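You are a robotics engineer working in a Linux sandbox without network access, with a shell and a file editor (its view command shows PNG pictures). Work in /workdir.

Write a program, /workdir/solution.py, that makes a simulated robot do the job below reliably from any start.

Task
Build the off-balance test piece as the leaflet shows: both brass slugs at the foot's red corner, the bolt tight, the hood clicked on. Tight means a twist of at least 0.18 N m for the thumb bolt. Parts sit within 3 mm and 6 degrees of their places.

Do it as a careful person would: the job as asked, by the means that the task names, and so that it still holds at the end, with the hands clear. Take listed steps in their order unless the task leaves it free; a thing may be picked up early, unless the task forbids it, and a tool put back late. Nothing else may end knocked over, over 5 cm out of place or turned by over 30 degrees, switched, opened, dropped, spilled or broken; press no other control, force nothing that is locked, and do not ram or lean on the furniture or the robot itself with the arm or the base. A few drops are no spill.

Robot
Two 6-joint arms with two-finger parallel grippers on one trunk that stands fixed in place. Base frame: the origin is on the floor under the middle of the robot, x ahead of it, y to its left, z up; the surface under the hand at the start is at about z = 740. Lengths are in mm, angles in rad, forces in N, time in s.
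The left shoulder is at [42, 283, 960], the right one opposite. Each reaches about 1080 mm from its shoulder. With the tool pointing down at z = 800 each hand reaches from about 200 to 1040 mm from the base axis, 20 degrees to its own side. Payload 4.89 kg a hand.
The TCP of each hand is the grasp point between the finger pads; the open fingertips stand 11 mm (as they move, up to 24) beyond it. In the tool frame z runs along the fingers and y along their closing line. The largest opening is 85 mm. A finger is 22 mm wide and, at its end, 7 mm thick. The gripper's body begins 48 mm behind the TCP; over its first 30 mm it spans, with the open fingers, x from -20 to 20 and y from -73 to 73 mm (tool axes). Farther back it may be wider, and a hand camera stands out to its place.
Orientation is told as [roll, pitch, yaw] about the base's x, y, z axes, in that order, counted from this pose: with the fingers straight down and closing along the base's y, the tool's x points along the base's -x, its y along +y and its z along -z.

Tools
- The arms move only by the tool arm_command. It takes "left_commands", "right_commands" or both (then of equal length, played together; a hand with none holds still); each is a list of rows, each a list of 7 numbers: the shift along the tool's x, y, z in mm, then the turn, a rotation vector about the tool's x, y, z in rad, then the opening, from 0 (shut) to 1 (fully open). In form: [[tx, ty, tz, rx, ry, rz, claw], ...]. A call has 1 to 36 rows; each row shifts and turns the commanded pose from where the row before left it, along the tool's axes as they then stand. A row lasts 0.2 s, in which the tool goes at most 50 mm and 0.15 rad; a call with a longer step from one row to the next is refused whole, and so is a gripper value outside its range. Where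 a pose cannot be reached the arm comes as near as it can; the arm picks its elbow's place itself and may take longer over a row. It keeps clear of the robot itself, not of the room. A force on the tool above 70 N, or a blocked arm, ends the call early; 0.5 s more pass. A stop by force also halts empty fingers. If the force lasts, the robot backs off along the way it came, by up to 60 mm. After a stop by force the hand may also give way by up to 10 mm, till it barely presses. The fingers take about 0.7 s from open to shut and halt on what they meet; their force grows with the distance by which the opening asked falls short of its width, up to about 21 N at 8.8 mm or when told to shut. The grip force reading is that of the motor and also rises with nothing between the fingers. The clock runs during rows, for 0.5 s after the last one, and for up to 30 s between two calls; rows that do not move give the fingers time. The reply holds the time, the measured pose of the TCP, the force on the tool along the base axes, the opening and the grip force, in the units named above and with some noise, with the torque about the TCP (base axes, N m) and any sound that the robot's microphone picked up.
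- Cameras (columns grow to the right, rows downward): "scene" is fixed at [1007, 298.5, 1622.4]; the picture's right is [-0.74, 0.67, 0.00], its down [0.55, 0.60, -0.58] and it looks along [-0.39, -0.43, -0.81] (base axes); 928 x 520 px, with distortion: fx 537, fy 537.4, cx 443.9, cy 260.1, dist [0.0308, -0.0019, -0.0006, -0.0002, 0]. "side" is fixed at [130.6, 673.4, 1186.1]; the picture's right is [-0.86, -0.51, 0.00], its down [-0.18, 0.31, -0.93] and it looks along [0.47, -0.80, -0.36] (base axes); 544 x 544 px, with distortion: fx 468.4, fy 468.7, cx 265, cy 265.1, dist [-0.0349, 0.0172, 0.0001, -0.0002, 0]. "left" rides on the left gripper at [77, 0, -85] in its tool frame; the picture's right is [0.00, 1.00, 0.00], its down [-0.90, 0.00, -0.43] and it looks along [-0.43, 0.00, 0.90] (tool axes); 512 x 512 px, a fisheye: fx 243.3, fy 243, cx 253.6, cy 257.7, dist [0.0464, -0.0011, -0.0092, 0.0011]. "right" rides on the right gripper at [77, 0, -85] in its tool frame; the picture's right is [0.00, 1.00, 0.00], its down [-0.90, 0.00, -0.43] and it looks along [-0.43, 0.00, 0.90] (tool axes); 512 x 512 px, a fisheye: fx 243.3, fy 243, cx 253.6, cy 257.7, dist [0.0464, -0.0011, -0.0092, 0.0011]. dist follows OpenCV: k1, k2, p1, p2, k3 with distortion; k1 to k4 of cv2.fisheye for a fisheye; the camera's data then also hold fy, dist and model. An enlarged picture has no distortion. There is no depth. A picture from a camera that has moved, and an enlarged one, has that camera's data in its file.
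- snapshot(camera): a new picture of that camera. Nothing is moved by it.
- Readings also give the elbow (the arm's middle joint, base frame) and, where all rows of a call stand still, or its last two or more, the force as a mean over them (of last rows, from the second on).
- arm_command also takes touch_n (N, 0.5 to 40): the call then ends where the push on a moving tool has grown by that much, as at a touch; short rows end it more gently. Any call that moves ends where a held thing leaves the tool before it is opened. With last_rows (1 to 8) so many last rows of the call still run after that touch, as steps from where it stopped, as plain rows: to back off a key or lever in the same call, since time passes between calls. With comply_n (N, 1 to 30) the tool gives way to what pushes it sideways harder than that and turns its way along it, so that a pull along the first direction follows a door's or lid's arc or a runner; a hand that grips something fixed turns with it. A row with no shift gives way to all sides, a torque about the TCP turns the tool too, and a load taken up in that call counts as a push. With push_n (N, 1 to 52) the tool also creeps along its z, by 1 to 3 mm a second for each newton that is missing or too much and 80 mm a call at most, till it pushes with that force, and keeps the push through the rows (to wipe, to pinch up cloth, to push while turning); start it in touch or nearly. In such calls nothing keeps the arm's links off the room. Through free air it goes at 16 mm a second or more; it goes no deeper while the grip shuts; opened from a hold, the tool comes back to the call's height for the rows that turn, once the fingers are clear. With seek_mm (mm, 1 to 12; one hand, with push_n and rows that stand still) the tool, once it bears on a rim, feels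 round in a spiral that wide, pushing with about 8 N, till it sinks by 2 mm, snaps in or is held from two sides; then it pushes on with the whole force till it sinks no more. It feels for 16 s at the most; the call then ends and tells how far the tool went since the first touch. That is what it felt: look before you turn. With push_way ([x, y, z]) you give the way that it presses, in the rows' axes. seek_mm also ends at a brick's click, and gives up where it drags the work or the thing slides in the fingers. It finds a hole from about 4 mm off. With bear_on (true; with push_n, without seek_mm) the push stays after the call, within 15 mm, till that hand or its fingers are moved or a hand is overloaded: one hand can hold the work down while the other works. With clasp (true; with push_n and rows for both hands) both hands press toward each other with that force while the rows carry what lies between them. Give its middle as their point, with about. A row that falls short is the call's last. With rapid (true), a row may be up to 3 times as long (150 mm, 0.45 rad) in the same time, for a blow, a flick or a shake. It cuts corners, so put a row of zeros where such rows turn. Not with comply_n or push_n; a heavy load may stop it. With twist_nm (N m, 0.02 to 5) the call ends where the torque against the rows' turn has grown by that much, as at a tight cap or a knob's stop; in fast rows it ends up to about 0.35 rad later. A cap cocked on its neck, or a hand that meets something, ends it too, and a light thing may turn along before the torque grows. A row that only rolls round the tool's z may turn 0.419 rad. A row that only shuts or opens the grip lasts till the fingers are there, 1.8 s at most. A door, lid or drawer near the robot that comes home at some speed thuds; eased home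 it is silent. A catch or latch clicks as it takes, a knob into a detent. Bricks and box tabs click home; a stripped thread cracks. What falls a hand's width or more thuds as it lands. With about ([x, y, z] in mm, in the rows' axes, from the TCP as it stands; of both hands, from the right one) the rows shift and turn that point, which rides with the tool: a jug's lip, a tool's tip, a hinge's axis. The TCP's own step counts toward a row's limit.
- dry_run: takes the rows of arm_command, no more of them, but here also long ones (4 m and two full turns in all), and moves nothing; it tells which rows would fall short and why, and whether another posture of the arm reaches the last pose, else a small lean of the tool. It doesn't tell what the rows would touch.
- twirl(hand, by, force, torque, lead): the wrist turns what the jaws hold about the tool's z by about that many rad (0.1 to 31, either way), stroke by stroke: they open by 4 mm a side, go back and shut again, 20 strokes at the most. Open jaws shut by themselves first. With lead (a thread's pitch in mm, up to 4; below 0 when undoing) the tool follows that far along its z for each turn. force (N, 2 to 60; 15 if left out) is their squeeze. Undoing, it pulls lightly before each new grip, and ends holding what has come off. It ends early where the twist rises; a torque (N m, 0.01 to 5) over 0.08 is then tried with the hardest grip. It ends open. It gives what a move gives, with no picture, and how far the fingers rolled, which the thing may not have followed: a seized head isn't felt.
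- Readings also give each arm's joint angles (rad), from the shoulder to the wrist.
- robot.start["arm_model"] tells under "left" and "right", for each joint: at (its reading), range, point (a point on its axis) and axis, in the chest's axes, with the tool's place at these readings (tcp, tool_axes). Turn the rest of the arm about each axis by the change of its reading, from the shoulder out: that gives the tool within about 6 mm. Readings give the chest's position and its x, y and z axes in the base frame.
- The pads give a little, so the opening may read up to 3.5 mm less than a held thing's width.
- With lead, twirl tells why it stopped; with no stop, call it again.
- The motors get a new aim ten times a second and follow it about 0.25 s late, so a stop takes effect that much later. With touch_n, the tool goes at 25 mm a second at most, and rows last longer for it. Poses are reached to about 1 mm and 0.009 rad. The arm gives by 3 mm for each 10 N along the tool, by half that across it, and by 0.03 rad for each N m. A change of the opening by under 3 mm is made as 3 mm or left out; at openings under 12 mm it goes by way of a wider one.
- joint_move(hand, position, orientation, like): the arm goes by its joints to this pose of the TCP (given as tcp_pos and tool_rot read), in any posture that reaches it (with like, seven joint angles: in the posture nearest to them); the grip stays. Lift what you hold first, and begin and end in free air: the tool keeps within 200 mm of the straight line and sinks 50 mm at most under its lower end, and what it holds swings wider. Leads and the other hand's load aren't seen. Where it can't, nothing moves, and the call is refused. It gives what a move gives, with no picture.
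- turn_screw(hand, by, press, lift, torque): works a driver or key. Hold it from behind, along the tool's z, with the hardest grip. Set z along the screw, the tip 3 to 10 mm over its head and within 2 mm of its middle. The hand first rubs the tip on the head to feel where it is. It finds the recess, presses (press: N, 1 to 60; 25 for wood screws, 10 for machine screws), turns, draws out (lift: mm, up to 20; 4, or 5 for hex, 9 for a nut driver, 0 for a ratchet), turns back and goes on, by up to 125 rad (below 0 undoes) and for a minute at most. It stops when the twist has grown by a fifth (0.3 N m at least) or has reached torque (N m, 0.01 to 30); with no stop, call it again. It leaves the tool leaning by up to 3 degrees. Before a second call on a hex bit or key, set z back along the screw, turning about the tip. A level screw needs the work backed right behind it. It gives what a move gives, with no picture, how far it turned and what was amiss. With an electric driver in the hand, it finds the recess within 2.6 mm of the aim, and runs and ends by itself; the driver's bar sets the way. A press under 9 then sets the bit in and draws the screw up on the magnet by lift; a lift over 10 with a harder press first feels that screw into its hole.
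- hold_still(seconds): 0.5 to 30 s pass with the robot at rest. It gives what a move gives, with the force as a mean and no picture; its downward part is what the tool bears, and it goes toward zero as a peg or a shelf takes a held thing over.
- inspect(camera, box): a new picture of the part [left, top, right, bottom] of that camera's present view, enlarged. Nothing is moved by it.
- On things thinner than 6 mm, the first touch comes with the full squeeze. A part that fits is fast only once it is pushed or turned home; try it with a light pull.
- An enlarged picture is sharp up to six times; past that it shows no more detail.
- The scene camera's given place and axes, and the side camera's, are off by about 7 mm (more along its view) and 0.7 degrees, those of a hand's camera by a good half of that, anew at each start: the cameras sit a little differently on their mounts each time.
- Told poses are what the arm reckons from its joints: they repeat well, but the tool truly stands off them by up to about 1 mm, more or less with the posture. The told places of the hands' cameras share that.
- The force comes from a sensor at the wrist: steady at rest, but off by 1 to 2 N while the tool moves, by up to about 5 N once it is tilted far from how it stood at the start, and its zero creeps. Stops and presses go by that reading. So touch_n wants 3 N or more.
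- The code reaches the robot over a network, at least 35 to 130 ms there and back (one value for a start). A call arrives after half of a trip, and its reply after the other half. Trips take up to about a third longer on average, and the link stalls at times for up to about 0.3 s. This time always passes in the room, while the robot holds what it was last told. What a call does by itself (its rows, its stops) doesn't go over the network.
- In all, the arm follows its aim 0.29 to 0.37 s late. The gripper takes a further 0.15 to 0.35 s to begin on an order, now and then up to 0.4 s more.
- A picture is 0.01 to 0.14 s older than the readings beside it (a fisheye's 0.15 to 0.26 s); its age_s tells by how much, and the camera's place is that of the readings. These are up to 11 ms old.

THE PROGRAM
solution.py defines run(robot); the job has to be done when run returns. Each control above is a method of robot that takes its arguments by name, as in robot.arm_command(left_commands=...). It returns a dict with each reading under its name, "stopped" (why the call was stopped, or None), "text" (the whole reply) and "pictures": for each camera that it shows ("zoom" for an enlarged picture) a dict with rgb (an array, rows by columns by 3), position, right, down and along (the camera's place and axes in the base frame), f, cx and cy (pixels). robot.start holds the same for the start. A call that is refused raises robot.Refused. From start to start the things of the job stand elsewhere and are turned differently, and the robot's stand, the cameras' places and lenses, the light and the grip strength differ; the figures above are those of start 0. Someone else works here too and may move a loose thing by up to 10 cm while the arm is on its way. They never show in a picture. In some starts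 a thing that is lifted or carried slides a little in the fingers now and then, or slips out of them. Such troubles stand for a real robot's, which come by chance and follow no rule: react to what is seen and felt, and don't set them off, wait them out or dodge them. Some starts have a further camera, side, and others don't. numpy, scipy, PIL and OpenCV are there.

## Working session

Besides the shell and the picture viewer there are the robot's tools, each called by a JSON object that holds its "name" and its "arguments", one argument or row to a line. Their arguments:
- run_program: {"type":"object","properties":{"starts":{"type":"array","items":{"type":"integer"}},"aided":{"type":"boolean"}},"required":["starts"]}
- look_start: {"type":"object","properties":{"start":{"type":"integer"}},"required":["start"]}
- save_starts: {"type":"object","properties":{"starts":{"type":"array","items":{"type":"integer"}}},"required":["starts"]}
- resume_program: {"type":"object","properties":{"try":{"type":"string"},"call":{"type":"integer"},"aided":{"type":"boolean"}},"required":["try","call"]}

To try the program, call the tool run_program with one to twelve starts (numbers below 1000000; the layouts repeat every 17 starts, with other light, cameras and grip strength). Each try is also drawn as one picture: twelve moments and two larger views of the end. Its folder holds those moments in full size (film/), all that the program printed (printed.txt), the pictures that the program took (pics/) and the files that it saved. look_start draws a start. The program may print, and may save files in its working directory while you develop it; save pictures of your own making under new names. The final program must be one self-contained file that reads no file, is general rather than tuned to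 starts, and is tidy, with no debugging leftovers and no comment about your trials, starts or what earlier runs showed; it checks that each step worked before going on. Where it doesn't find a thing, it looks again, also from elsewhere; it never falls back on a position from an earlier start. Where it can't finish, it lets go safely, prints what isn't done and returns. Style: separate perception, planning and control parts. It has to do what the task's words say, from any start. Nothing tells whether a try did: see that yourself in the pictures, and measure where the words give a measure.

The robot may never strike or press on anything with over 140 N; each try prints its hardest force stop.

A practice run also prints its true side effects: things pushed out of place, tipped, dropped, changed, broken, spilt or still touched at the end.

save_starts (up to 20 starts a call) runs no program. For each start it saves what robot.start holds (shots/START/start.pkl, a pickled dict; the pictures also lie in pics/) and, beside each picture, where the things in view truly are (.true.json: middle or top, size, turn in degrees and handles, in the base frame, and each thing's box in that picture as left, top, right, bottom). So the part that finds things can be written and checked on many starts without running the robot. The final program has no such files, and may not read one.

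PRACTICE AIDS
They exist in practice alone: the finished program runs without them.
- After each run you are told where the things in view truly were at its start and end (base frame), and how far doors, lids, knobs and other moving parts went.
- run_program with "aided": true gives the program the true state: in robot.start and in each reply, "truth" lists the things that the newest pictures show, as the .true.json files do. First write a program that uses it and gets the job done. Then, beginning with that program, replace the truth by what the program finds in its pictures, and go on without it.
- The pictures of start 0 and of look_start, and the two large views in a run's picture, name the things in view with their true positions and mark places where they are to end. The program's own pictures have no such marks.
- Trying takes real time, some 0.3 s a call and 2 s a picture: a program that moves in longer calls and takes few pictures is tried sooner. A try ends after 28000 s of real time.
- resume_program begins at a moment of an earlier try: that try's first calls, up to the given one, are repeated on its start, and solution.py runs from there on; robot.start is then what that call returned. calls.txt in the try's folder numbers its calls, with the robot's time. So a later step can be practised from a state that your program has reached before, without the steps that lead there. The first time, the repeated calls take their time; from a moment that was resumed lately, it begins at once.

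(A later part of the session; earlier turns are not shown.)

```bash
cd /workdir && cat src/40_planning.py src/50_control.py
```

```text
# ======================================================================================================================
# Planning
# ======================================================================================================================

STEEPEST = 62 * DEG     # the tool never leans farther than this
PAD_REACH = 4.0         # how far the fingertips go past the point that they hold
PLAY = 13.0             # how much wider than a part the fingers open
STAND_OFF = 45.0        # how far over its grasp the hand looks at a part
REGRASP = 10.0          # the cost of putting a part down and taking it again


class Arm:
    """The kinematics of one arm, which keeps the posture that it starts in."""

    def __init__(self, side, start):
        model = start['arm_model'][side]
        chest, self.tool = pose(start['chest position']), pose(model['tcp'])
        chest[:3, :3], self.tool[:3, :3] = np.transpose(start['chest axes']), np.transpose(model['tool_axes'])
        used = np.ptp(model['range'], axis=1) > 0
        self.home, self.ranges, points, axes = (np.array(model[key])[used] for key in ('at', 'range', 'point', 'axis'))
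        self.tool, self.points = chest @ self.tool, apply(chest, points)
        self.axes = axes @ chest[:3, :3].T / norm(axes, axis=1)[:, None]
        self.sense = -np.sign(self.axes[-1] @ self.tool[:3, 2])
        self.side, self.outward = side, np.sign(self.points[0, 1])

    def forward(self, angles):
        """For sets of the first five angles: the tool's poses, and the joints' points and axes."""
        turns, shifts = np.tile(np.eye(3), (len(angles), 1, 1)), np.zeros((len(angles), 3))
        points, axes = [], []
        for point, axis, change in zip(self.points, self.axes, (angles - self.home[:5]).T):
            points.append(turns @ point + shifts)
            axes.append(turns @ axis)
            turns = turns @ Rotation.from_rotvec(change[:, None] * axis).as_matrix()
            shifts = points[-1] - turns @ point
        tools = np.tile(np.eye(4), (len(angles), 1, 1))
        tools[:, :3] = turns @ self.tool[:3]
        tools[:, :3, 3] += shifts
        return tools, np.stack(points + [turns @ self.points[5] + shifts], 1), np.stack(axes, 1)

    def solve(self, goals):
        """For poses of the tool: the strain of reaching them (infinite if out of reach), the last joint's angle
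        counted as a turn about the upward direction, and the points of the wrist's joints."""
        angles = np.tile(self.home[:5], (len(goals), 1))
        for _ in range(14):
            tools, points, axes = self.forward(angles)
            miss = np.c_[(goals - tools)[:, :3, 3], 300 * (goals - tools)[:, :3, 2]]
            rates = np.dstack([np.cross(axes, tools[:, None, :3, 3] - points[:, :5]),
                               300 * np.cross(axes, tools[:, None, :3, 2])])
            step = np.linalg.solve(rates @ rates.transpose(0, 2, 1) + 30 * np.eye(5), rates @ miss[..., None])[..., 0]
            angles += step / np.maximum(1, abs(step).max(1, keepdims=True) / 0.35)
            angles = angles.clip(self.ranges[:5, 0] + 0.2, self.ranges[:5, 1] - 0.2)
        along_x, along_y = np.einsum('nij,ni->jn', tools[:, :3, :2], goals[:, :3, 0])
        twist = wrap(self.sense * self.home[5] - np.arctan2(along_y, along_x))
        inward = -self.outward * goals[:, 1, 3]
        strain = (3 * np.maximum(0, 0.9 - angles[:, 2]) + 2 * np.maximum(0, abs(twist) - 2.3) + 0.05 * twist ** 2
                  + np.maximum(0, inward + 100) / 400)
        reached = (norm(miss, axis=1) < 1) & (abs(twist) < self.ranges[5, 1] - 0.2) & (inward < 330)
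        return np.where(reached, strain, np.inf), twist, points[:, 3:]


def raised(frames, height):
    return shift(z=height) @ frames


def withdrawn(tool, distance):
    """The tool moved upward within the plane of its pads, so that they slide clear of what is between them."""
    way = np.array(UP) - tool[2, 1] * tool[:3, 1]
    return pose(distance * way / norm(way)) @ tool


def clearance(frames, points, relief):
    """For each pose, how far the lowest of its points stays above a relief."""
    gaps = []
    for first in range(0, len(frames), 400):
        some = np.float32(frames[first:first + 400])
        placed = points @ some[:, :3, :3].transpose(0, 2, 1) + some[:, None, :3, 3]
        gaps.append((placed[..., 2] - relief.under(placed)).min(1))
    return np.concatenate(gaps)


class Space:
    """The room that a skyline leaves for hand and wrist."""

    def __init__(self, skyline):
        self.tight, self.near, self.roomy, self.wide = (skyline.grown(margin) for margin in (0, 4, 12, 60))

    def cost(self, arm, tools, width=FULLY_OPEN):
        """How awkward it is to come down to each pose and to open or shut there; infinite if it cannot be done."""
        costs = (np.arccos(np.clip(-tools[:, 2, 2], -1, 1)) / STEEPEST) ** 2 * 6
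        costs[(costs > 6) | (abs(tools[:, 2, 1]) > 0.3)] = np.inf
        points = np.unique(np.vstack([hand_points(round(width)), hand_points(round(min(width + PLAY, FULLY_OPEN)))]), axis=0)
        for relief, penalty in ((self.tight, np.inf), (self.near, 2), (self.roomy, 0.4)):
            if len(left := np.flatnonzero(np.isfinite(costs))):
                costs[left] += np.where(clearance(tools[left], points, relief) < 0.5, penalty, 0)
        for height in (0, 110):
            if len(left := np.flatnonzero(np.isfinite(costs))):
                strain, _, wrist = arm.solve(raised(tools[left], height))
                costs[left] += np.where((wrist[..., 2] - self.wide.under(wrist)).min(1) > 70, strain / 2, np.inf)
        return costs


@dataclass(eq=False)
class Grasp:
    tool: np.ndarray        # the tool's pose in the part's frame
    width: float
    cost: float = 0.0       # 0 for the grasps that are sure enough to build a part in with


def pinch(point, turn, width, aside=0.0):
    """The tool's pose that holds a point between the ends of its pads."""
    return shift(*point) @ turn @ POINTING_DOWN @ shift(aside, 0, PAD_REACH - finger_length(width))


def grasps(shape):
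    """The grasps across a part's sides, across its corners and over its ends, up to turns about its axis.

    A round part is only sure to be placed well if the camera sees it from the side."""
    found = []
    for pitch, aside in grid(np.arange(-180, 180, 15), (0, -7, 7)):
        sure = -60 <= pitch <= -45 if shape is BOLT else -30 <= pitch <= (30 if shape.folds else 0)
        cost = 1.5 * bool(aside) + 0.5 * (not sure)
        for rank, (z, width) in enumerate(shape.holds):
            found.append(Grasp(pinch((0, 0, z), lean(pitch * DEG), width, aside), width, cost + rank))
            if shape.folds:
                turn, width = spin(30 * DEG) @ lean(pitch * DEG), width / np.cos(30 * DEG)
                found.append(Grasp(pinch((0, 0, z), turn, width, aside), width, cost + 2))
        if shape.height < 40 and pitch % 90 == 0:
            turn = spin(pitch * DEG) @ lean(np.pi / 2) @ spin(np.pi / 2)
            found.append(Grasp(pinch(shape.middle, turn, shape.height, aside), shape.height, cost + 4))
    return found


def equivalents(shape, placed):
    """The poses that describe a part equally well; a round one gets its y level."""
    if shape.folds == 0 and abs(placed[2, 2]) < 0.99:
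        placed = placed @ spin(np.arctan2(placed[2, 1], placed[2, 0]))
    return [placed] + [placed @ shape.flip] * shape.reversible


@dataclass(eq=False)
class Transfer:
    """One pick and place: the part's pose before and after, and how it is held."""
    arm: Arm
    start: np.ndarray
    goal: np.ndarray
    grasp: Grasp
    final: bool


class Planner:
    """Finds the best way to bring a thing to its target, or else to a better place and attitude on the table."""

    def __init__(self, bench, thing, tools):
        """`tools` tells for each arm where its tool is now."""
        self.bench, self.thing, self.shape, self.tools = bench, thing, thing.shape, tools
        self.space = Space(bench.skyline(without=thing))
        self.spins = np.array([spin(a) for a in np.arange(0, 360, 60 if self.shape.folds else 15) * DEG])

    def costs(self, arm, frames, options):
        """The cost of each grasp (rows) on a part in each of some poses (columns)."""
        costs = np.full((len(options), len(frames)), np.inf)
        for width in {grasp.width for grasp in options}:
            rows = [k for k, grasp in enumerate(options) if grasp.width == width]
            tools = np.concatenate([frames @ options[k].tool for k in rows])
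            costs[rows] = self.space.cost(arm, tools, width).reshape(len(rows), -1)
        return costs

    def picks(self, options):
        """Each way to pick the thing up: the arm, the thing's pose, the grasps, and their cost at each spin."""
        for arm, now in self.tools.items():
            for start in equivalents(self.shape, self.thing.pose):
                costs = self.costs(arm, start @ self.spins, options)
                for row, grasp in zip(costs, options):
                    tools = start @ self.spins @ grasp.tool
                    turn = norm(tools[:, :3, :3] - now[:3, :3], axis=(1, 2))
                    way = norm(raised(tools, STAND_OFF)[:, :3, 3] - now[:3, 3], axis=1)
                    row += grasp.cost + 0.1 * turn ** 0.5 + 0.4 * (way > 150) + 4 * ((way > 10) | (turn > 0.2))
                usable = np.flatnonzero(np.isfinite(costs).any(1))
                if len(usable):
                    yield arm, start, [options[k] for k in usable], costs[usable]

    def cheapest(self, options, goals, extra, paired, final):
        """`paired` tells which spins of the grasp go with which goals; `extra` is what each goal costs as such."""
        best, least = None, np.inf
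        for arm, start, usable, picking in self.picks(options):
            costs = picking[:, :, None] + (self.costs(arm, goals, usable) + extra)[:, None] + np.where(paired, 0, np.inf)
            row, turn, goal = np.unravel_index(costs.argmin(), costs.shape)
            if costs.min() < least:
                grasp = Grasp(self.spins[turn] @ usable[row].tool, usable[row].width)
                best, least = Transfer(arm, start, goals[goal] @ inv(self.spins[turn]), grasp, final), costs.min()
        return best

    def to_target(self, target):
        steps = np.arange(len(self.spins))
        paired = (steps[:, None] - steps) % (6 // self.shape.folds if self.shape.folds else 1) == 0
        options = [grasp for grasp in grasps(self.shape) if grasp.cost == 0]
        return self.cheapest(options, target @ self.spins, 0, paired, True)

    def free_places(self, count):
        """Places on the bare table, within easy reach, that are roomy and not far from the thing."""
        bare = widened(widened(self.bench.bare, 6), -6) & (self.space.tight.heights == TABLE)
        room = Relief(cv2.distanceTransform(np.uint8(bare), cv2.DIST_L2, 5) * Relief.CELL)
        places = grid(np.arange(440, 800, 10), np.arange(-450, 451, 10))
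        places = places[room.under(places) > self.shape.size + 15]
        costs = (norm(places - self.thing.middle[:2], axis=1) / 250
                 + np.maximum(0, self.shape.size + 70 - room.under(places)) / 12)
        places, chosen = places[np.argsort(costs)], []
        while len(places) and len(chosen) < count:
            chosen.append(places[0])
            places = places[norm(places - places[0], axis=1) > 100]
        return chosen

    def rests(self, place):
        """The poses in which the thing can be left on a place."""
        for tilt in BOLT.tilts if self.shape is BOLT else (0, 90) if self.shape.reversible else (0, 90, 180):
            turn = lean(tilt * DEG) @ spin(30 * DEG if self.shape.folds else 0)
            lowest = apply(turn, self.shape.corners)[:, 2].min()
            level = shift(*-apply(turn, self.shape.middle)[:2], TABLE - lowest) @ turn
            for heading in range(0, 60 if tilt in (0, 180) else 360, 30):
                yield shift(*place) @ spin(heading * DEG) @ level

    def to_table(self, target):
        """The first transfer of the cheapest way that leads to the target by regrasps on the table."""
        rests = [(rank, rest) for rank, place in enumerate(self.free_places(3)) for rest in self.rests(place)]
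        if not rests:
            return None
        sixths = self.spins[::len(self.spins) // 6]
        frames = np.array([np.concatenate([same @ sixths for same in equivalents(self.shape, rest)])
                           for _, rest in rests])
        goals, detour = frames.reshape(-1, 4, 4), np.array([REGRASP + 0.7 * rank for rank, _ in rests])
        options = grasps(self.shape)
        own = np.tile([grasp.cost for grasp in options], len(self.tools))
        holding = np.vstack([self.costs(arm, goals, options) for arm in self.tools])
        holding = holding.reshape(len(own), len(rests), -1).min(2)
        ending = np.vstack([self.costs(arm, target @ self.spins, options) for arm in self.tools]).min(1)
        ending[own > 0] = np.inf
        to_go = np.full(len(rests), np.inf)
        for _ in range(3):
            putting = np.minimum(ending, (holding + to_go).min(1))
            to_go = detour + (holding + (own + putting)[:, None]).min(0)
        return self.cheapest(options, goals, np.repeat(to_go, frames.shape[1]), True, False)


def swing_and_yaw(tool):
    """A tool's orientation as a lean, given as a rotation vector, that follows a turn about the upward direction."""
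    axis = np.cross(DOWN, tool[:3, 2])
    swing = axis / np.sinc(np.arctan2(norm(axis), -tool[2, 2]) / np.pi)
    return swing, turn_of(pose(turn=-swing) @ tool @ POINTING_DOWN)[2]


def route(start, goal, wrist_turn, points, ceiling, pace):
    """Poses, about a row apart, between two poses, raised so that the tool's points stay over a relief.

    Of the two ways round, it takes the one that is nearer to the turn that the wrist has to make."""
    (swing_a, yaw_a), (swing_b, yaw_b) = swing_and_yaw(start), swing_and_yaw(goal)
    turn = wrist_turn + wrap(yaw_b - yaw_a - wrist_turn)
    count = 2 + int(max(norm((goal - start)[:3, 3]) / pace, np.hypot(turn, norm(swing_b - swing_a)) / 0.135))
    poses = np.array([pose(start[:3, 3] + t * (goal - start)[:3, 3], swing_a + t * (swing_b - swing_a))
                      @ spin(yaw_a + t * turn) @ POINTING_DOWN for t in np.linspace(0, 1, count)])
    heights = maximum_filter1d(poses[:, 2, 3] - clearance(poses, points, ceiling), 5)
    heights = np.minimum(np.maximum.accumulate(heights), np.maximum.accumulate(heights[::-1])[::-1])
    poses[:, 2, 3] = np.maximum(poses[:, 2, 3], heights)
    return list(poses)


def viewpoint(point, yaw, pitch, distance):
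    """The tool's pose that puts a point straight ahead of its camera."""
    turn = spin(yaw * DEG) @ lean(pitch * DEG) @ POINTING_DOWN
    return moved_to(turn, point - apply(turn @ CAMERA, (0, 0, distance)))


# ======================================================================================================================
# Control
# ======================================================================================================================

FISHEYE_FOCAL, PICTURE_SIZE = 245.0, 512
FREE_PACE, LADEN_PACE, FEELING_PACE = 45.0, 30.0, 2.5      # mm a row
TORQUES = (0.29, 0.26, 0.23)        # N m, all well over the 0.18 that the bolt needs; a weak grip slips at the first


class Mishap(Exception):
    """A step went wrong in a way that another try may mend."""


class Lost(Mishap):
    """A part is not in the fingers, or not where it was thought to be."""


class Hand:
    """One arm with its gripper and camera."""

    def __init__(self, robot, side):
        self.robot, self.side = robot, side
        self.arm, self.mount = Arm(side, robot.start), Mount()
        self.reply, self.opening = robot.start, FULLY_OPEN
        self.load = self.grasp = None
        self.heard = ''         # the sounds since the load was taken

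    def reading(self, name):
        return np.array(self.reply[f'{self.side}_{name}'])

    @property
    def pose(self):
        turn = Rotation.from_euler('xyz', self.reading('tool_rot')).as_rotvec()
        return pose(self.reading('tcp_pos') + self.mount.offset, turn) @ POINTING_DOWN

    @property
    def width(self):
        return float(self.reading('grip_width'))

    @property
    def load_pose(self):
        return self.pose @ inv(self.grasp.tool)

    @property
    def points(self):
        """Points of the hand and of what it holds, in the tool's frame."""
        points = hand_points(round(self.width))
        if self.load:
            corners = self.load.shape.corners
            points = np.vstack([points, np.float32(apply(inv(self.grasp.tool), np.vstack([corners, corners.mean(0)])))])
        return points

    def run(self, rows, **options):
        """Plays rows of shift and turn. Returns why they were stopped, or None."""
        rows = [[*map(float, row), self.opening / FULLY_OPEN] for row in rows]
        for first in range(0, len(rows), 36):
            self.reply = self.robot.arm_command(**{f'{self.side}_commands': rows[first:first + 36]}, **options)
            self.heard += str(self.reply.get('heard', ''))
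            if self.load and (abs(self.width - self.grasp.width) > 4 or 'left the tool' in str(self.reply['stopped'])):
                name, self.load = self.load.shape.name, None
                raise Lost(f'the {name} is not in the fingers')
            if self.reply['stopped']:
                return self.reply['stopped']
        return None

    def rows_through(self, poses, pace):
        """Rows that lead through the poses; a pose that is given twice makes a row that stands still."""
        rows, here = [], self.pose
        for there in poses:
            way, turn = (inv(here) @ there)[:3, 3], turn_of(inv(here) @ there)
            count = int(max(norm(way) / pace, norm(turn) / 0.145)) + 1
            rows += [np.r_[way @ pose(turn=turn * k / count)[:3, :3], turn] / count for k in range(count)]
            here = there
        return rows

    def go(self, *poses, pace=FREE_PACE):
        """Moves through free air and comes to rest."""
        goal = poses[-1]
        for way in (poses, [goal]):
            stopped = self.run(self.rows_through([*way, goal, goal], pace))
            if stopped:
                break
            if norm((self.pose - goal)[:3, 3]) < 6 and norm(turn_of(inv(self.pose) @ goal)) < 0.06:
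                return
        raise Mishap(f'the {self.side} hand did not get to its place ({stopped or "out of reach"})')

    def travel(self, goal, ceiling):
        """Goes up, across and down to a pose, keeping over a relief."""
        wrist_turn = self.arm.solve(goal[None])[1][0] - self.arm.sense * self.reading('joint angles')[-1]
        pace = LADEN_PACE if self.load else FREE_PACE
        poses = route(self.pose, goal, wrist_turn, self.points, ceiling, pace)
        self.go(poses[0], *poses, poses[-1], goal, pace=pace + 3)

    def feel(self, *poses, force=6, pace=FEELING_PACE, **options):
        """Moves through poses until the hand meets a force."""
        self.run(self.rows_through(poses, pace), touch_n=force, **options)

    def press(self, force, rows=3, **options):
        """Presses straight down."""
        self.run(np.zeros((rows, 6)), push_n=force, push_way=(-self.pose[2, :3]).tolist(), **options)

    def click_down(self, unladen):
        """Pushes the load down firmly. Returns whether it was heard to snap in, or else holds against a light pull.

        `unladen` is the upward force that the wrist reads in free air."""
        self.feel(raised(self.pose, -18), force=25, pace=1.5)
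        if 'snap' in self.heard:
            return True
        self.go(raised(self.pose, 4))
        pull = unladen - self.reading('ft_force')[2]
        self.feel(raised(self.pose, -8))
        return pull > 2.2

    def set_fingers(self, opening):
        self.opening = min(opening, FULLY_OPEN)
        self.run(np.zeros((1, 6)))

    def take(self, thing, grasp):
        self.load, self.grasp, self.heard = thing, grasp, ''
        self.set_fingers(0)

    def let_go(self):
        self.load = None
        self.set_fingers(self.grasp.width + PLAY)

    def look(self, point, radius):
        """An enlarged picture of what lies within a radius of a point."""
        x, y, z = apply(inv(self.pose @ CAMERA @ self.mount.seat), point)
        off_axis, distance = np.hypot(x, y) + 1e-6, norm((x, y, z))
        middle = PICTURE_SIZE / 2 + FISHEYE_FOCAL * np.arctan2(off_axis, z) * np.array([x, y]) / off_axis
        half = np.clip(FISHEYE_FOCAL * np.arctan2(radius, distance), 43, 140)
        middle = middle.clip(half + 60, PICTURE_SIZE - half - 60)
        reply = self.robot.inspect(camera=self.side, box=[int(edge) for edge in np.r_[middle - half, middle + half]])
        return View(reply['pictures']['zoom'], self.mount, self.width, z)

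    def twirl(self):
        """Turns what is between the fingers clockwise for some turns. Returns whether it came to a stop."""
        self.reply = self.robot.twirl(hand=self.side, by=16, force=15, torque=TORQUES[0], lead=1.0)
        self.opening = self.width
        return bool(self.reply['stopped'])

    def twist(self, torque):
        """Turns what is between the fingers a little clockwise. Returns whether it met that torque."""
        self.set_fingers(0)
        self.run(np.zeros((2, 6)))
        return 'torque' in str(self.run([(0, 0, 0, 0, 0, 0.02)] * 25, twist_nm=torque))
```

```bash
cd /workdir && cat src/60_job.py src/90_debug.py; cat build.sh; cat t/common.py t/m1.py
```

```text
# ======================================================================================================================
# The job
# ======================================================================================================================

RED_POCKET, SECOND_POCKET, THIRD_POCKET = POCKETS
STEPS = (       # what goes in, and where its frame then is in the foot's frame
    ('first aluminium slug in the foot', ALUMINIUM, (*SECOND_POCKET, 14)),
    ('second aluminium slug in the foot', ALUMINIUM, (*THIRD_POCKET, 14)),
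    ('brass slug in the foot', BRASS, (*RED_POCKET, 14)),
    ('carrier', CARRIER, (0, 0, 32)),
    ('first green slug in the carrier', PLASTIC, (*SECOND_POCKET, 50.6)),
    ('second green slug in the carrier', PLASTIC, (*THIRD_POCKET, 50.6)),
    ('brass slug in the carrier', BRASS, (*RED_POCKET, 50.6)),
    ('keeper', KEEPER, (0, 0, 68.6)),
    ('sleeve', SLEEVE, (0, 0, 12)),
    ('end plate', END_PLATE, (0, 0, 88.4)),
    ('bolt in its hole', BOLT, (0, 0, 31)),
    ('bolt tight', None, (0, 0, 26.2)),
    ('hood clicked on', HOOD, (0, 0, 102.5)))
STATIONS = ((470, 390), (630, 520), (790, 390), (630, 260), (790, 130), (630, 0), (470, 130))
CALIBRATING_VIEWS = ((0, 12, 300), (75, 0, 205), (0, -22, 240), (-75, 0, 205))      # yaw, pitch, distance
PECKS = np.vstack([(0, 0), circle(1.7, 6)])


class GaveUp(Exception):
    """The job cannot be finished."""


class Job:
    def __init__(self, robot):
        self.hands = [Hand(robot, side) for side in ('left', 'right')]
        self.bench = Bench()
        self.stack = []         # the foot and what has been built on it
        self.fallen = set()     # the kinds of part that may lie in odd ways
        self.last_seen = None   # where a part was lost
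        self.done = 0

    # Getting about

    def park(self, hand):
        berth = shift(450, 550 * hand.arm.outward, 1050) @ POINTING_DOWN
        if norm((hand.pose - berth)[:3, 3]) > 20:
            hand.travel(berth, self.bench.ceiling(hand.load))

    def bring(self, hand, goal):
        """Brings a hand to a pose, with the other one out of its way."""
        self.park(self.hands[hand is self.hands[0]])
        hand.travel(goal, self.bench.ceiling(hand.load))

    def look_from(self, hand, point, radius, viewpoints):
        """Pictures of a point from those of the viewpoints that the hand can take up."""
        tools = np.array([viewpoint(point, *where) for where in viewpoints])
        costs, views = Space(self.bench.skyline()).cost(hand.arm, tools), []
        for tool in tools[np.isfinite(costs)]:
            self.bring(hand, tool)
            views.append(hand.look(point, radius))
        return views

    def hand_for(self, point):
        """The hand on that point's side, or the one that is already there."""
        return min(self.hands, key=lambda hand: abs(0.3 * hand.pose[1, 3] + 200 * hand.arm.outward - point[1]))

    # Finding things

    def survey(self, aside=0):
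        """Pictures of the whole table from above."""
        views = []
        for hand in self.hands:
            hand.set_fingers(FULLY_OPEN)
            for x, y in STATIONS:
                y = (y + aside) * hand.arm.outward
                self.bring(hand, shift(x - aside, y, 1050) @ POINTING_DOWN)
                views.append(hand.look((x - aside + 24, y, TABLE), 235))
        return views

    def look_round(self, point, first_yaw=-120):
        """Pictures of the table round a point, from three sides."""
        hand = self.hand_for(point)
        hand.set_fingers(FULLY_OPEN)
        return self.look_from(hand, (*point[:2], TABLE), 190, [(first_yaw + k * 120, 0, 350) for k in range(3)])

    def find_foot(self):
        """Finds the foot, calibrates both cameras on it and then takes stock of the bench."""
        places = grid(np.arange(300, 1000, 3.0), np.arange(-600, 600, 3.0))
        for aside in (0, 60):
            views = self.survey(aside)
            rating, foot = max((spot_foot(view, places) for view in views), key=lambda found: found[0])
            if rating < 0.45:
                continue
            middle = apply(foot, (0, 0, 24))
            close = [view for hand in self.hands[::-1] for view in self.look_from(hand, middle, 52, CALIBRATING_VIEWS)]
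            sightings = sightings_of(foot, views + close)
            if all(sum(view.mount is hand.mount for view, _ in sightings) >= 3 for hand in self.hands):
                break
        else:
            raise GaveUp('the foot is not to be seen')
        foot = calibrate(foot, sightings)
        for view in views + close:
            view.mask_fingers()
        foot = max((foot @ spin(k * 60 * DEG) for k in range(6)), key=lambda turned: score(FOOT, turned[None], close)[0])
        nests = [placed for _, placed in search(NEST, views, patch(foot[:3, 3], 1), (0,), Relief())]
        self.stack = [Thing(FOOT, foot, loose=False)]
        self.bench.things = [Thing(NEST, (nests + [raised(foot, -6)])[0], loose=False)] + self.stack
        self.bench.take_stock(views)

    def hunt(self, shape):
        """Looks farther and farther afield until no part of this kind is missing."""
        foot = self.stack[0].middle
        ways = [self.survey, lambda: self.look_round(foot, -100), lambda: self.survey(60)]
        if self.last_seen is not None:
            ways.insert(0, lambda: self.look_round(self.last_seen))
        for way in ways:
            if not self.bench.missing(shape):
                break
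            self.bench.take_stock(way(), self.fallen)
            self.fallen.add(shape)
        if not self.bench.loose(shape):
            raise GaveUp(f'the {shape.name} is not to be found')

    def sits_at(self, thing, target, views):
        """Whether the pictures show a part at its target."""
        others = self.bench.solids(thing)
        placed = fit(thing.shape, target, views, others, SEATED, reaches=(2.5, 2) + CLOSE)
        top = (0, 0, thing.shape.height)
        return close_score(thing.shape, placed, views, others) > 0.3 and norm(apply(placed - target, top)) < 2.5

    def confirm(self, hand, thing, target):
        """Looks whether a part that the hand has just left sits at its target, if need be from other sides too."""
        middle = apply(target, thing.shape.middle)
        return (self.sits_at(thing, target, [hand.look(middle, thing.shape.size + 15)])
                or self.sits_at(thing, target, self.look_from(hand, middle, thing.shape.size + 25,
                                                              [(yaw, -10, 270) for yaw in (-110, 0, 110)])))

    # Moving parts

    def plan(self, things, target):
        """The first of the things that can be brought to the target, or else to a better place, and how."""
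        planners = [Planner(self.bench, thing, {hand.arm: hand.pose for hand in self.hands}) for thing in things]
        for way in (Planner.to_target, Planner.to_table):
            for planner in planners:
                if transfer := way(planner, target):
                    return planner.thing, transfer
        self.last_seen = things[0].middle
        self.bench.things.remove(things[0])
        raise Mishap(f'there is no way to take hold of the {things[0].shape.name}')

    def look_closely(self, hand, thing):
        """Measures a loose thing from just above it."""
        shape, others = thing.shape, self.bench.solids(thing)
        views = [hand.look(thing.middle, shape.size + 25)]
        _, placed = refine(shape, fit(shape, thing.pose, views, others, reaches=(4, 2.5)), views, others)
        if close_score(shape, placed, views, others) < 0.35:
            self.last_seen = thing.middle
            self.bench.disprove(thing)
            raise Mishap(f'the {shape.name} is not where it was')
        thing.pose = placed

    def reach_for(self, shape, target):
        """Brings a hand over a part of this kind, and plans the transfer on what it sees from there."""
        thing, transfer = self.plan(self.bench.loose(shape), target)
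        for _ in range(4):
            hand = next(hand for hand in self.hands if hand.arm is transfer.arm)
            hand.opening = min(transfer.grasp.width + PLAY, FULLY_OPEN)
            self.bring(hand, withdrawn(transfer.start @ transfer.grasp.tool, STAND_OFF))
            self.look_closely(hand, thing)
            width, (thing, transfer) = transfer.grasp.width, self.plan([thing], target)
            change = inv(hand.pose) @ withdrawn(transfer.start @ transfer.grasp.tool, STAND_OFF)
            if (transfer.arm is hand.arm and transfer.grasp.width == width
                    and norm(change[:3, 3]) < 12 and norm(turn_of(change)) < 0.3):
                return hand, thing, transfer
        raise Mishap(f'the {shape.name} looks different each time')

    def pick(self, hand, thing, transfer):
        tool = transfer.start @ transfer.grasp.tool
        hand.feel(withdrawn(tool, STAND_OFF - 5), tool, tool, force=5, pace=5)
        if norm((hand.pose - tool)[:3, 3]) > 2.5:
            raise Lost(f'the fingers met something over the {thing.shape.name}')
        hand.take(thing, Grasp(inv(transfer.start) @ hand.pose, transfer.grasp.width))

    def hover(self, hand, goal, on_stack):
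        """Holds the load over its goal and measures how it is held. Returns the goal as it is seen from there."""
        thing, shape = hand.load, hand.load.shape
        gap = clearance(goal[None], np.float32(shape.corners), self.bench.skyline(thing).grown(20))[0]
        self.bring(hand, raised(goal, 15 - gap) @ hand.grasp.tool)
        ends = np.array([apply(hand.load_pose, (0, 0, z)) for z in (0, shape.height)])
        view = hand.look(ends.mean(0) - (0, 0, 15), shape.size + 30)
        hand.grasp.tool = inv(measure_grasp(shape, hand.pose, hand.grasp, view)) @ hand.pose
        if not on_stack:
            return goal
        base = next(part for part in self.stack[::-1] if part.shape.folds)
        others = [solid.placed(hand.load_pose) for solid in shape.solids]
        others += [solid for part in self.stack if part is not base for solid in part.solids]
        seen = fit(base.shape, base.pose, [view], others, (2, 2, 0.05, 0.001, 0.001, 0.3), reaches=(2, 1.5) + CLOSE)
        return seen @ inv(base.pose) @ goal

    def lower(self, hand, goal, on_stack):
        """Feels the load down to its goal. Returns whether it got there."""
        def short():
            return (hand.load_pose - goal)[2, 3]

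        shape, height, unladen = hand.load.shape, short(), hand.reading('ft_force')[2]
        for offset in PECKS if on_stack and shape is BOLT else PECKS[:1]:
            aim = shift(*offset) @ goal @ hand.grasp.tool
            if offset.any():
                hand.go(raised(hand.pose, height - short()))
            hand.go(raised(aim, height))
            hand.feel(raised(aim, -3), force=4 if shape is BOLT else 6)
            if short() < 70:
                break
            height = short() + 3
        if not on_stack:
            return short() < 6
        for options in ({'comply_n': 2}, {'seek_mm': 3})[:1 if shape is BOLT else 2]:
            if 2 < short() < (70 if shape is BOLT else np.inf):
                hand.press(8, **options)
                hand.feel(raised(hand.pose, -3 - short()), comply_n=3)
        if shape is HOOD and short() < 3.5:
            return hand.click_down(unladen)
        return short() < 2

    def put(self, hand, goal, on_stack):
        """Puts the load down at its goal and draws back. Returns whether it could."""
        for _ in range(3):
            if self.lower(hand, self.hover(hand, goal, on_stack), on_stack):
                hand.let_go()
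                hand.go(withdrawn(hand.pose, STAND_OFF))
                return True
        return False

    def attempt(self, shape, target):
        """Moves a part of this kind once. Returns the part if it then sits at the target."""
        self.hunt(shape)
        hand, thing, transfer = self.reach_for(shape, target)
        try:
            self.pick(hand, thing, transfer)
            if not self.put(hand, transfer.goal, transfer.final):
                raise Mishap(f'the {shape.name} does not go into its place')
            if not transfer.final:
                thing.pose = transfer.goal
                return None
        except Mishap as mishap:
            print(mishap)
            if self.unload(hand, transfer.start):
                return None
        self.last_seen = hand.pose[:3, 3]
        if transfer.final and norm((self.last_seen - target[:3, 3])[:2]) < 60 and self.confirm(hand, thing, transfer.goal):
            thing.pose, thing.loose = transfer.goal, False
            return thing
        self.fallen.add(shape)
        self.bench.things.remove(thing)
        return None

    def unload(self, hand, place):
        """Empties a hand and lifts it clear. Returns whether it had a load and put that in the place."""
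        with suppress(Mishap):
            if hand.load and self.put(hand, place, False):
                return True
        with suppress(Mishap):
            if hand.load:
                hand.feel(raised(hand.pose, -150), pace=5)
            hand.load = None
            hand.set_fingers(max(hand.width, hand.grasp.width if hand.grasp else 0) + PLAY)
            hand.go(withdrawn(hand.pose, STAND_OFF))
        return False

    def build_in(self, shape, target):
        for _ in range(10):
            try:
                if thing := self.attempt(shape, target):
                    return self.stack.append(thing)
            except Mishap as mishap:
                print(mishap)
        raise GaveUp(f'the {shape.name} could not be put in')

    def tighten(self, target):
        """Screws the bolt down by its head, measures how tight it is and looks whether it is down."""
        def straddle():
            hand.set_fingers(width + PLAY)
            hand.feel(tool, pace=5)
            return hand

        bolt, hand, width = self.stack[-1], self.hand_for(target[:3, 3]), BOLT.holds[0][1]
        tool = pinch(apply(target, (0, 0, 94)), pose(), width)
        for _ in range(3):
            self.bring(hand, raised(tool, STAND_OFF))
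            tight = (any(straddle().twirl() for _ in range(4))
                     and any(straddle().twist(torque) for torque in TORQUES))
            hand.set_fingers(width + PLAY)
            hand.go(raised(hand.pose, STAND_OFF))
            if tight and self.confirm(hand, bolt, target):
                bolt.pose = target
                return
        raise GaveUp('the bolt does not come tight')

    def build(self):
        self.find_foot()
        for _, shape, place in STEPS:
            target = self.stack[0].pose @ shift(*place)
            if shape:
                self.build_in(shape, target)
            else:
                self.tighten(target)
            self.done += 1

    def stand_clear(self):
        for hand in self.hands:
            with suppress(Mishap):
                if hand.load:
                    self.unload(hand, hand.load.pose)
                self.park(hand)


def run(robot):
    job = Job(robot)
    try:
        job.build()
    except (GaveUp, Mishap, robot.Refused) as reason:
        print(f'Stopped: {reason}.')
    job.stand_clear()
    left = [name for name, _, _ in STEPS[job.done:]]
    print(f'Not done: {", ".join(left)}.' if left else 'The test piece is built.')


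# ---- debug hooks (never part of the final program)
import pickle, time, traceback
np.set_printoptions(precision=1, suppress=True, linewidth=200)
LOG, SHOTS, STATE = open('log.txt', 'w'), [], {'t': 0, 'tag': '', 'truth': []}
_print = print
def note(*a):
    _print('%6.1f' % STATE['t'], *a, file=LOG, flush=True)
def print(*a):
    _print('%.0f' % STATE['t'], *a); note('!!', *a)
def delta(a, b):
    return np.r_[(b - a)[:3, 3], turn_of(b @ inv(a)) / DEG]
def hook(owner, name, after=None, before=None):
    inner = owner[name] if isinstance(owner, dict) else getattr(owner, name)
    def outer(*a, **k):
        c = before(*a, **k) if before else None
        r = inner(*a, **k)
        if after: after(r, c, *a, **k)
        return r
    owner.__setitem__(name, outer) if isinstance(owner, dict) else setattr(owner, name, outer)
class Spy:
    def __init__(s, r): s.r, s.start, s.Refused = r, r.start, r.Refused
    def __getattr__(s, n):
        def f(**k):
            r = getattr(s.r, n)(**k); STATE['t'] = r.get('t', STATE['t']); STATE['reply'] = r
            if r.get('truth'): STATE['truth'] = r['truth']
            if n != 'inspect':
                h = k.get('hand') or ('left' if 'left_commands' in k else 'right')
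                o = {a: b for a, b in k.items() if not a.endswith('commands') and a != 'push_way'}
                extra = [l for l in r['text'].split('\n') if not l.startswith(('t:', 'left_', 'right_', 'chest', 'stopped', 'left joints', 'right joints'))]
                note('   ', h[0], len(k.get(h + '_commands', ())), o or '', np.array(r[h + '_tcp_pos']), 'F', r[h + '_ft_force'], 'Tz', r[h + '_ft_torque'][2], 'w', r[h + '_grip_width'], (r['stopped'] or '').replace('the force on the tool changed by as much as was asked', 'TOUCH').replace('stopped in row', 'row').replace('hand): ', '').split('; the commanded')[0][:110], extra or '')
            return r
        return f
def _look(v, c, hand, point, radius):
    p = dict(STATE['reply']['pictures']['zoom']); p['rgb'] = cv2.imencode('.png', p['rgb'])[1]
    p.update(t=STATE['t'], tag=STATE['tag'], hand=hand.side, w=hand.width, depth=v.focal / v.scale, seat=hand.mount.seat, offset=hand.mount.offset, tool=hand.pose,
             truth=STATE['reply'].get('truth'), things=[(t.shape.name, t.pose, t.loose) for t in STATE['job'].bench.things], load=hand.load and (hand.load.shape.name, hand.grasp.tool, hand.grasp.width))
    SHOTS.append(p); note('  shot', len(SHOTS) - 1, STATE['tag'])
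hook(Hand, 'look', _look)
def tagger(name):
    hook(Job, name, before=lambda *a, **k: STATE.update(tag=name))
for n in ('survey', 'look_round', 'look_closely', 'hover', 'confirm'): tagger(n)
hook(Job, '__init__', lambda r, c, job, robot: STATE.update(job=job))
def _stock(r, c, b, *a, **k):
    note('STOCK', 'missing', [s.name for s in PARTS if b.missing(s)], *['%s%s%.0f' % (t.shape.name[:3], t.middle.round().astype(int), tilt_of(t.pose) / DEG) for t in b.things[::-1] if t.loose])
hook(Bench, 'take_stock', _stock)
hook(Job, 'find_foot', lambda r, c, j: note('FOOT', delta(pose(), j.stack[0].pose), *[np.r_[delta(pose(), h.mount.seat), h.mount.offset] for h in j.hands]))
hook(Job, 'build_in', before=lambda j, s, t: note('==== STEP', s.name))
def _plan(r, c, *a):
    t, m = r; A, B = m.start @ m.grasp.tool, m.goal @ m.grasp.tool
    note('PLAN', t.shape.name, t.middle, m.arm.side, 'final' if m.final else 'table %s' % m.goal[:3, 3], 'w', m.grasp.width, 'tilts %.0f %.0f' % (180 - tilt_of(A) / DEG, 180 - tilt_of(B) / DEG), 'q7', m.arm.solve(np.array([A, B]))[1] / DEG)
hook(Job, 'plan', _plan)
hook(globals(), 'refine', lambda r, c, sh, g, v, o: STATE['tag'] == 'look_closely' and note('REFINE', sh.name, '%.2f' % close_score(sh, r[1], v, o), delta(g, r[1]), 'tilt %.1f' % (tilt_of(r[1]) / DEG)))
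hook(globals(), 'measure_grasp', lambda r, c, sh, tool, g, v, *a: note('INHAND', sh.name, delta(inv(g.tool), inv(tool) @ r), 'edges %.2f' % v.rate(sh, r[None], None, ())[0][0, 0]))
hook(Job, 'hover', lambda r, c, j, h, g, s: note('GOAL', delta(g, r)))
hook(Job, 'lower', lambda r, c, j, h, g, s: note('LOWER', r, delta(g, h.load_pose)))
def _sits(r, c, j, t, g, V):
    o = j.bench.solids(t); p = fit(t.shape, g, V, o, SEATED, reaches=(2.5, 2) + CLOSE)
    note('SITS', r, t.shape.name, '%.2f' % close_score(t.shape, p, V, o), (rate(t.shape, p[None], V, others=o)[:, 0] * 100).round(), delta(g, p))
hook(Job, 'sits_at', _sits)
hook(Hand, 'twist', lambda r, c, h, t: note('TWIST', t, r, 'grip', h.reading('gripper_force')))
import os, re
RNG = np.random.default_rng(int(os.getpid()))
FAULT = {'offset': 0, 'drops': [], 'armed': False, 'seen': set()}
_hover, _travel, _rows = Job.hover, Hand.travel, Hand.run
def hover(job, hand, goal, on_stack):
    r = _hover(job, hand, goal, on_stack)
    if FAULT['offset'] and on_stack and hand.load not in FAULT['seen']:
        FAULT['seen'].add(hand.load); d = circle(FAULT['offset'], 1, RNG.uniform(0, 7))[0]; y = RNG.choice([-1, 1]) * FAULT['offset'] * 1.2
        note('INJECT', d, y); r = shift(*d) @ r @ spin(y * DEG)
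    return r
def travel(hand, goal, ceiling):
    FAULT['armed'] = bool(hand.load) and hand.load.shape.name[:3] in FAULT['drops'] and norm((goal - hand.pose)[:2, 3]) > 40
    _travel(hand, goal, ceiling)
def rows(hand, rows, **k):
    if FAULT['armed']:
        FAULT['armed'] = False; name = hand.load.shape.name; FAULT['drops'].remove(name[:3])
        rows = list(rows)[:32]; n = int(RNG.integers(2, max(3, len(rows) - 4))); note('INJECT drop at row', n, 'of', len(rows))
        hand.reply = hand.robot.arm_command(**{hand.side + '_commands': [[*map(float, r), 0 if i < n else min(1, (hand.grasp.width + 3) / 85)] for i, r in enumerate(rows[:n + 4])]})
        hand.load = None; hand.set_fingers(0)
        raise Lost('injected drop of the ' + name)
    return _rows(hand, rows, **k)
Job.hover, Hand.travel, Hand.run = hover, travel, rows
def truth_of(name):
    return [(t['centre'], t['yaw'], t['tilt']) for t in STATE['truth'] if name.split()[0] in t['name'] and name.split()[-1] in t['name']]
hook(Job, 'look_closely', lambda r, c, j, h, t: STATE['truth'] and note('TRUE', t.middle, truth_of(t.shape.name)))
START = int((re.findall(r'start(\d+)', os.getcwd()) or [-1])[-1])
_run = run
def run(robot):
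    try: _run(Spy(robot))
    except Exception: _print(traceback.format_exc()); note(traceback.format_exc())
    finally: pickle.dump(SHOTS, open('shots.pkl', 'wb'))
#!/bin/bash
# build.sh [debug] : concatenates src into solution.py
cd /workdir; cat src/[0-8]*.py > lib.py
if [ "$1" = debug ]; then cat lib.py src/90_debug.py > solution.py; elif [ -n "$1" ] && [ "$1" != lib ]; then cat lib.py src/90_debug.py $1 > solution.py; elif [ "$1" != lib ]; then cp lib.py solution.py; fi
import sys,pickle,glob,time; sys.path[:0]=['/workdir','/workdir/t']
from lib import *
import lib
from mont import mont
np.set_printoptions(precision=2,suppress=True,linewidth=170)
KIND={'brass slug':BRASS,'aluminium slug':ALUMINIUM,'green plastic slug':PLASTIC,'slug carrier':CARRIER,'slug keeper':KEEPER,'six-sided sleeve':SLEEVE,'end plate':END_PLATE,'thumb bolt':BOLT,'marker hood':HOOD,'test piece foot':FOOT}
def tpose(t):
    sh=KIND[t['name']]
    R=spin(t['yaw']*DEG)@lean(t['tilt']*DEG)
    if sh is BOLT: R=spin((t['yaw']+180)*DEG)@lean((83.5 if t['tilt']==83 else t['tilt'])*DEG)
    T=shift(*t['centre'])@R@shift(z=-sh.height/2)
    if t['tilt']==0 and abs(T[2,3]-740)<1.1: T[2,3]=740
    return sh,T
def truths(S):
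    T={}
    for s in [S[0].get('start',{})]+S:
        for t in s.get('truth') or []:
            if t['name'] in KIND: T[(t['name'],tuple(t['centre']))]=tpose(t)
    return list(T.values())
def load(d):
    S=pickle.load(open(d+'/shots.pkl','rb')); M={'left':Mount(),'right':Mount()}
    V=[]
    for s in S:
        v=View(s,M[s['hand']],s['w'],420 if s['tag']=='survey' else norm(s['P']-s['position'])); v.tag=s['tag'];v.hand=s['hand'];v.rgb=s['rgb']; V.append(v)
    return S,M,V
def draw(view,items,k=2,crop=None):
    im=cv2.resize(np.uint8(view.sharp if not hasattr(view,'rgb') else view.rgb)[...,::-1],None,fx=k,fy=k,interpolation=cv2.INTER_CUBIC)
    for sh,T in items:
        (l,),(eye,)=view.in_camera(sh,T[None]); e=sh.edges; s=eye-e[:,:3]
        e=e[(np.maximum((e[:,6:9]*s).sum(1),(e[:,9:]*s).sum(1))>0)&view.unhidden(sh,l,e[:,:3],())]
        P=apply(l,e[:,:3]); U=view.focal*P[:,:2]/P[:,2:]+view.centre
        for u in U[(abs(U)<2000).all(1)]: cv2.circle(im,tuple(int(round(v)) for v in (u+.5)*k-.5),1 if k>1 and view.focal>600 else 0,(255,0,255),-1)
    if crop is not None:
        u=view.project(crop[0][None])[:,0]*k; im=cv2.getRectSubPix(im,(crop[1]*k,)*2,tuple(map(float,u)))
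    return im
RUNS=sorted(glob.glob('/workdir/runs/00[89]_start*'))
def loadcal(d):
    S,M,V=load(d); c,f=pickle.load(open('/workdir/t/cal.pkl','rb'))[d]
    for k in M: M[k].seat,M[k].offset=c[k]
    for v in V: v.mask_fingers()
    return S,M,V,f
SH={s.name:s for s in PARTS+FIXTURES+(FOOT,)}
def shots(run): return pickle.load(open('/workdir/runs/%s/shots.pkl'%run,'rb'))
def viewof(s):
    p=dict(s); p['rgb']=cv2.imdecode(s['rgb'],1); v=View(p,Mount(s['seat'],s['offset']),s['w'],s['depth']); v.rgb=p['rgb']; return v
def heldpose(s): return s['tool']@inv(s['load'][1])
def label(im,t):
    cv2.putText(im,t,(5,22),0,.7,(0,255,255),2); return im
import resource,tracemalloc
from common import *
rss('import')
S=shots(sys.argv[1])[:22]; S=[s for s in S if s['tag']=='survey']; rss('shots')
M={'left':Mount(),'right':Mount()}; V=[]
for s in S:
    p=dict(s); p['rgb']=cv2.imdecode(s['rgb'],1); V.append(View(p,M[s['hand']],s['w'],s['depth']))
rss('views'); views,close=V[:14],V[14:]
places = grid(np.arange(300, 1000, 3.0), np.arange(-600, 600, 3.0))
rating, foot = max((spot_foot(view, places) for view in views), key=lambda found: found[0]); rss('spot')
si=sightings_of(foot,V); rss('sight'); foot=calibrate(foot,si); rss('cal')
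for v in V: v.mask_fingers()
b=Bench(); b.things=[Thing(NEST,search(NEST,views,patch(foot[:3,3],1),(0,),Relief())[0][1],False),Thing(FOOT,foot,False)]
orig=lib.search
def spy(sh,*a,**k):
    r=orig(sh,*a,**k); rss('  '+sh.name); return r
lib.search=spy
b.take_stock(views); rss('stock')
b.things=[t for t in b.things if t.shape not in (BOLT,HOOD,ALUMINIUM)]; b.take_stock(views,{BOLT,HOOD,ALUMINIUM}); rss('fallen')
from p1 import ARMS
tools={a:shift(450,550*a.outward,1050)@POINTING_DOWN for a in ARMS}
for sh in (HOOD,BOLT,BRASS):
    P=Planner(b,b.loose(sh)[0],tools); P.to_target(raised(foot,60)); rss('plan'); P.to_table(raised(foot,60)); rss('table')
```

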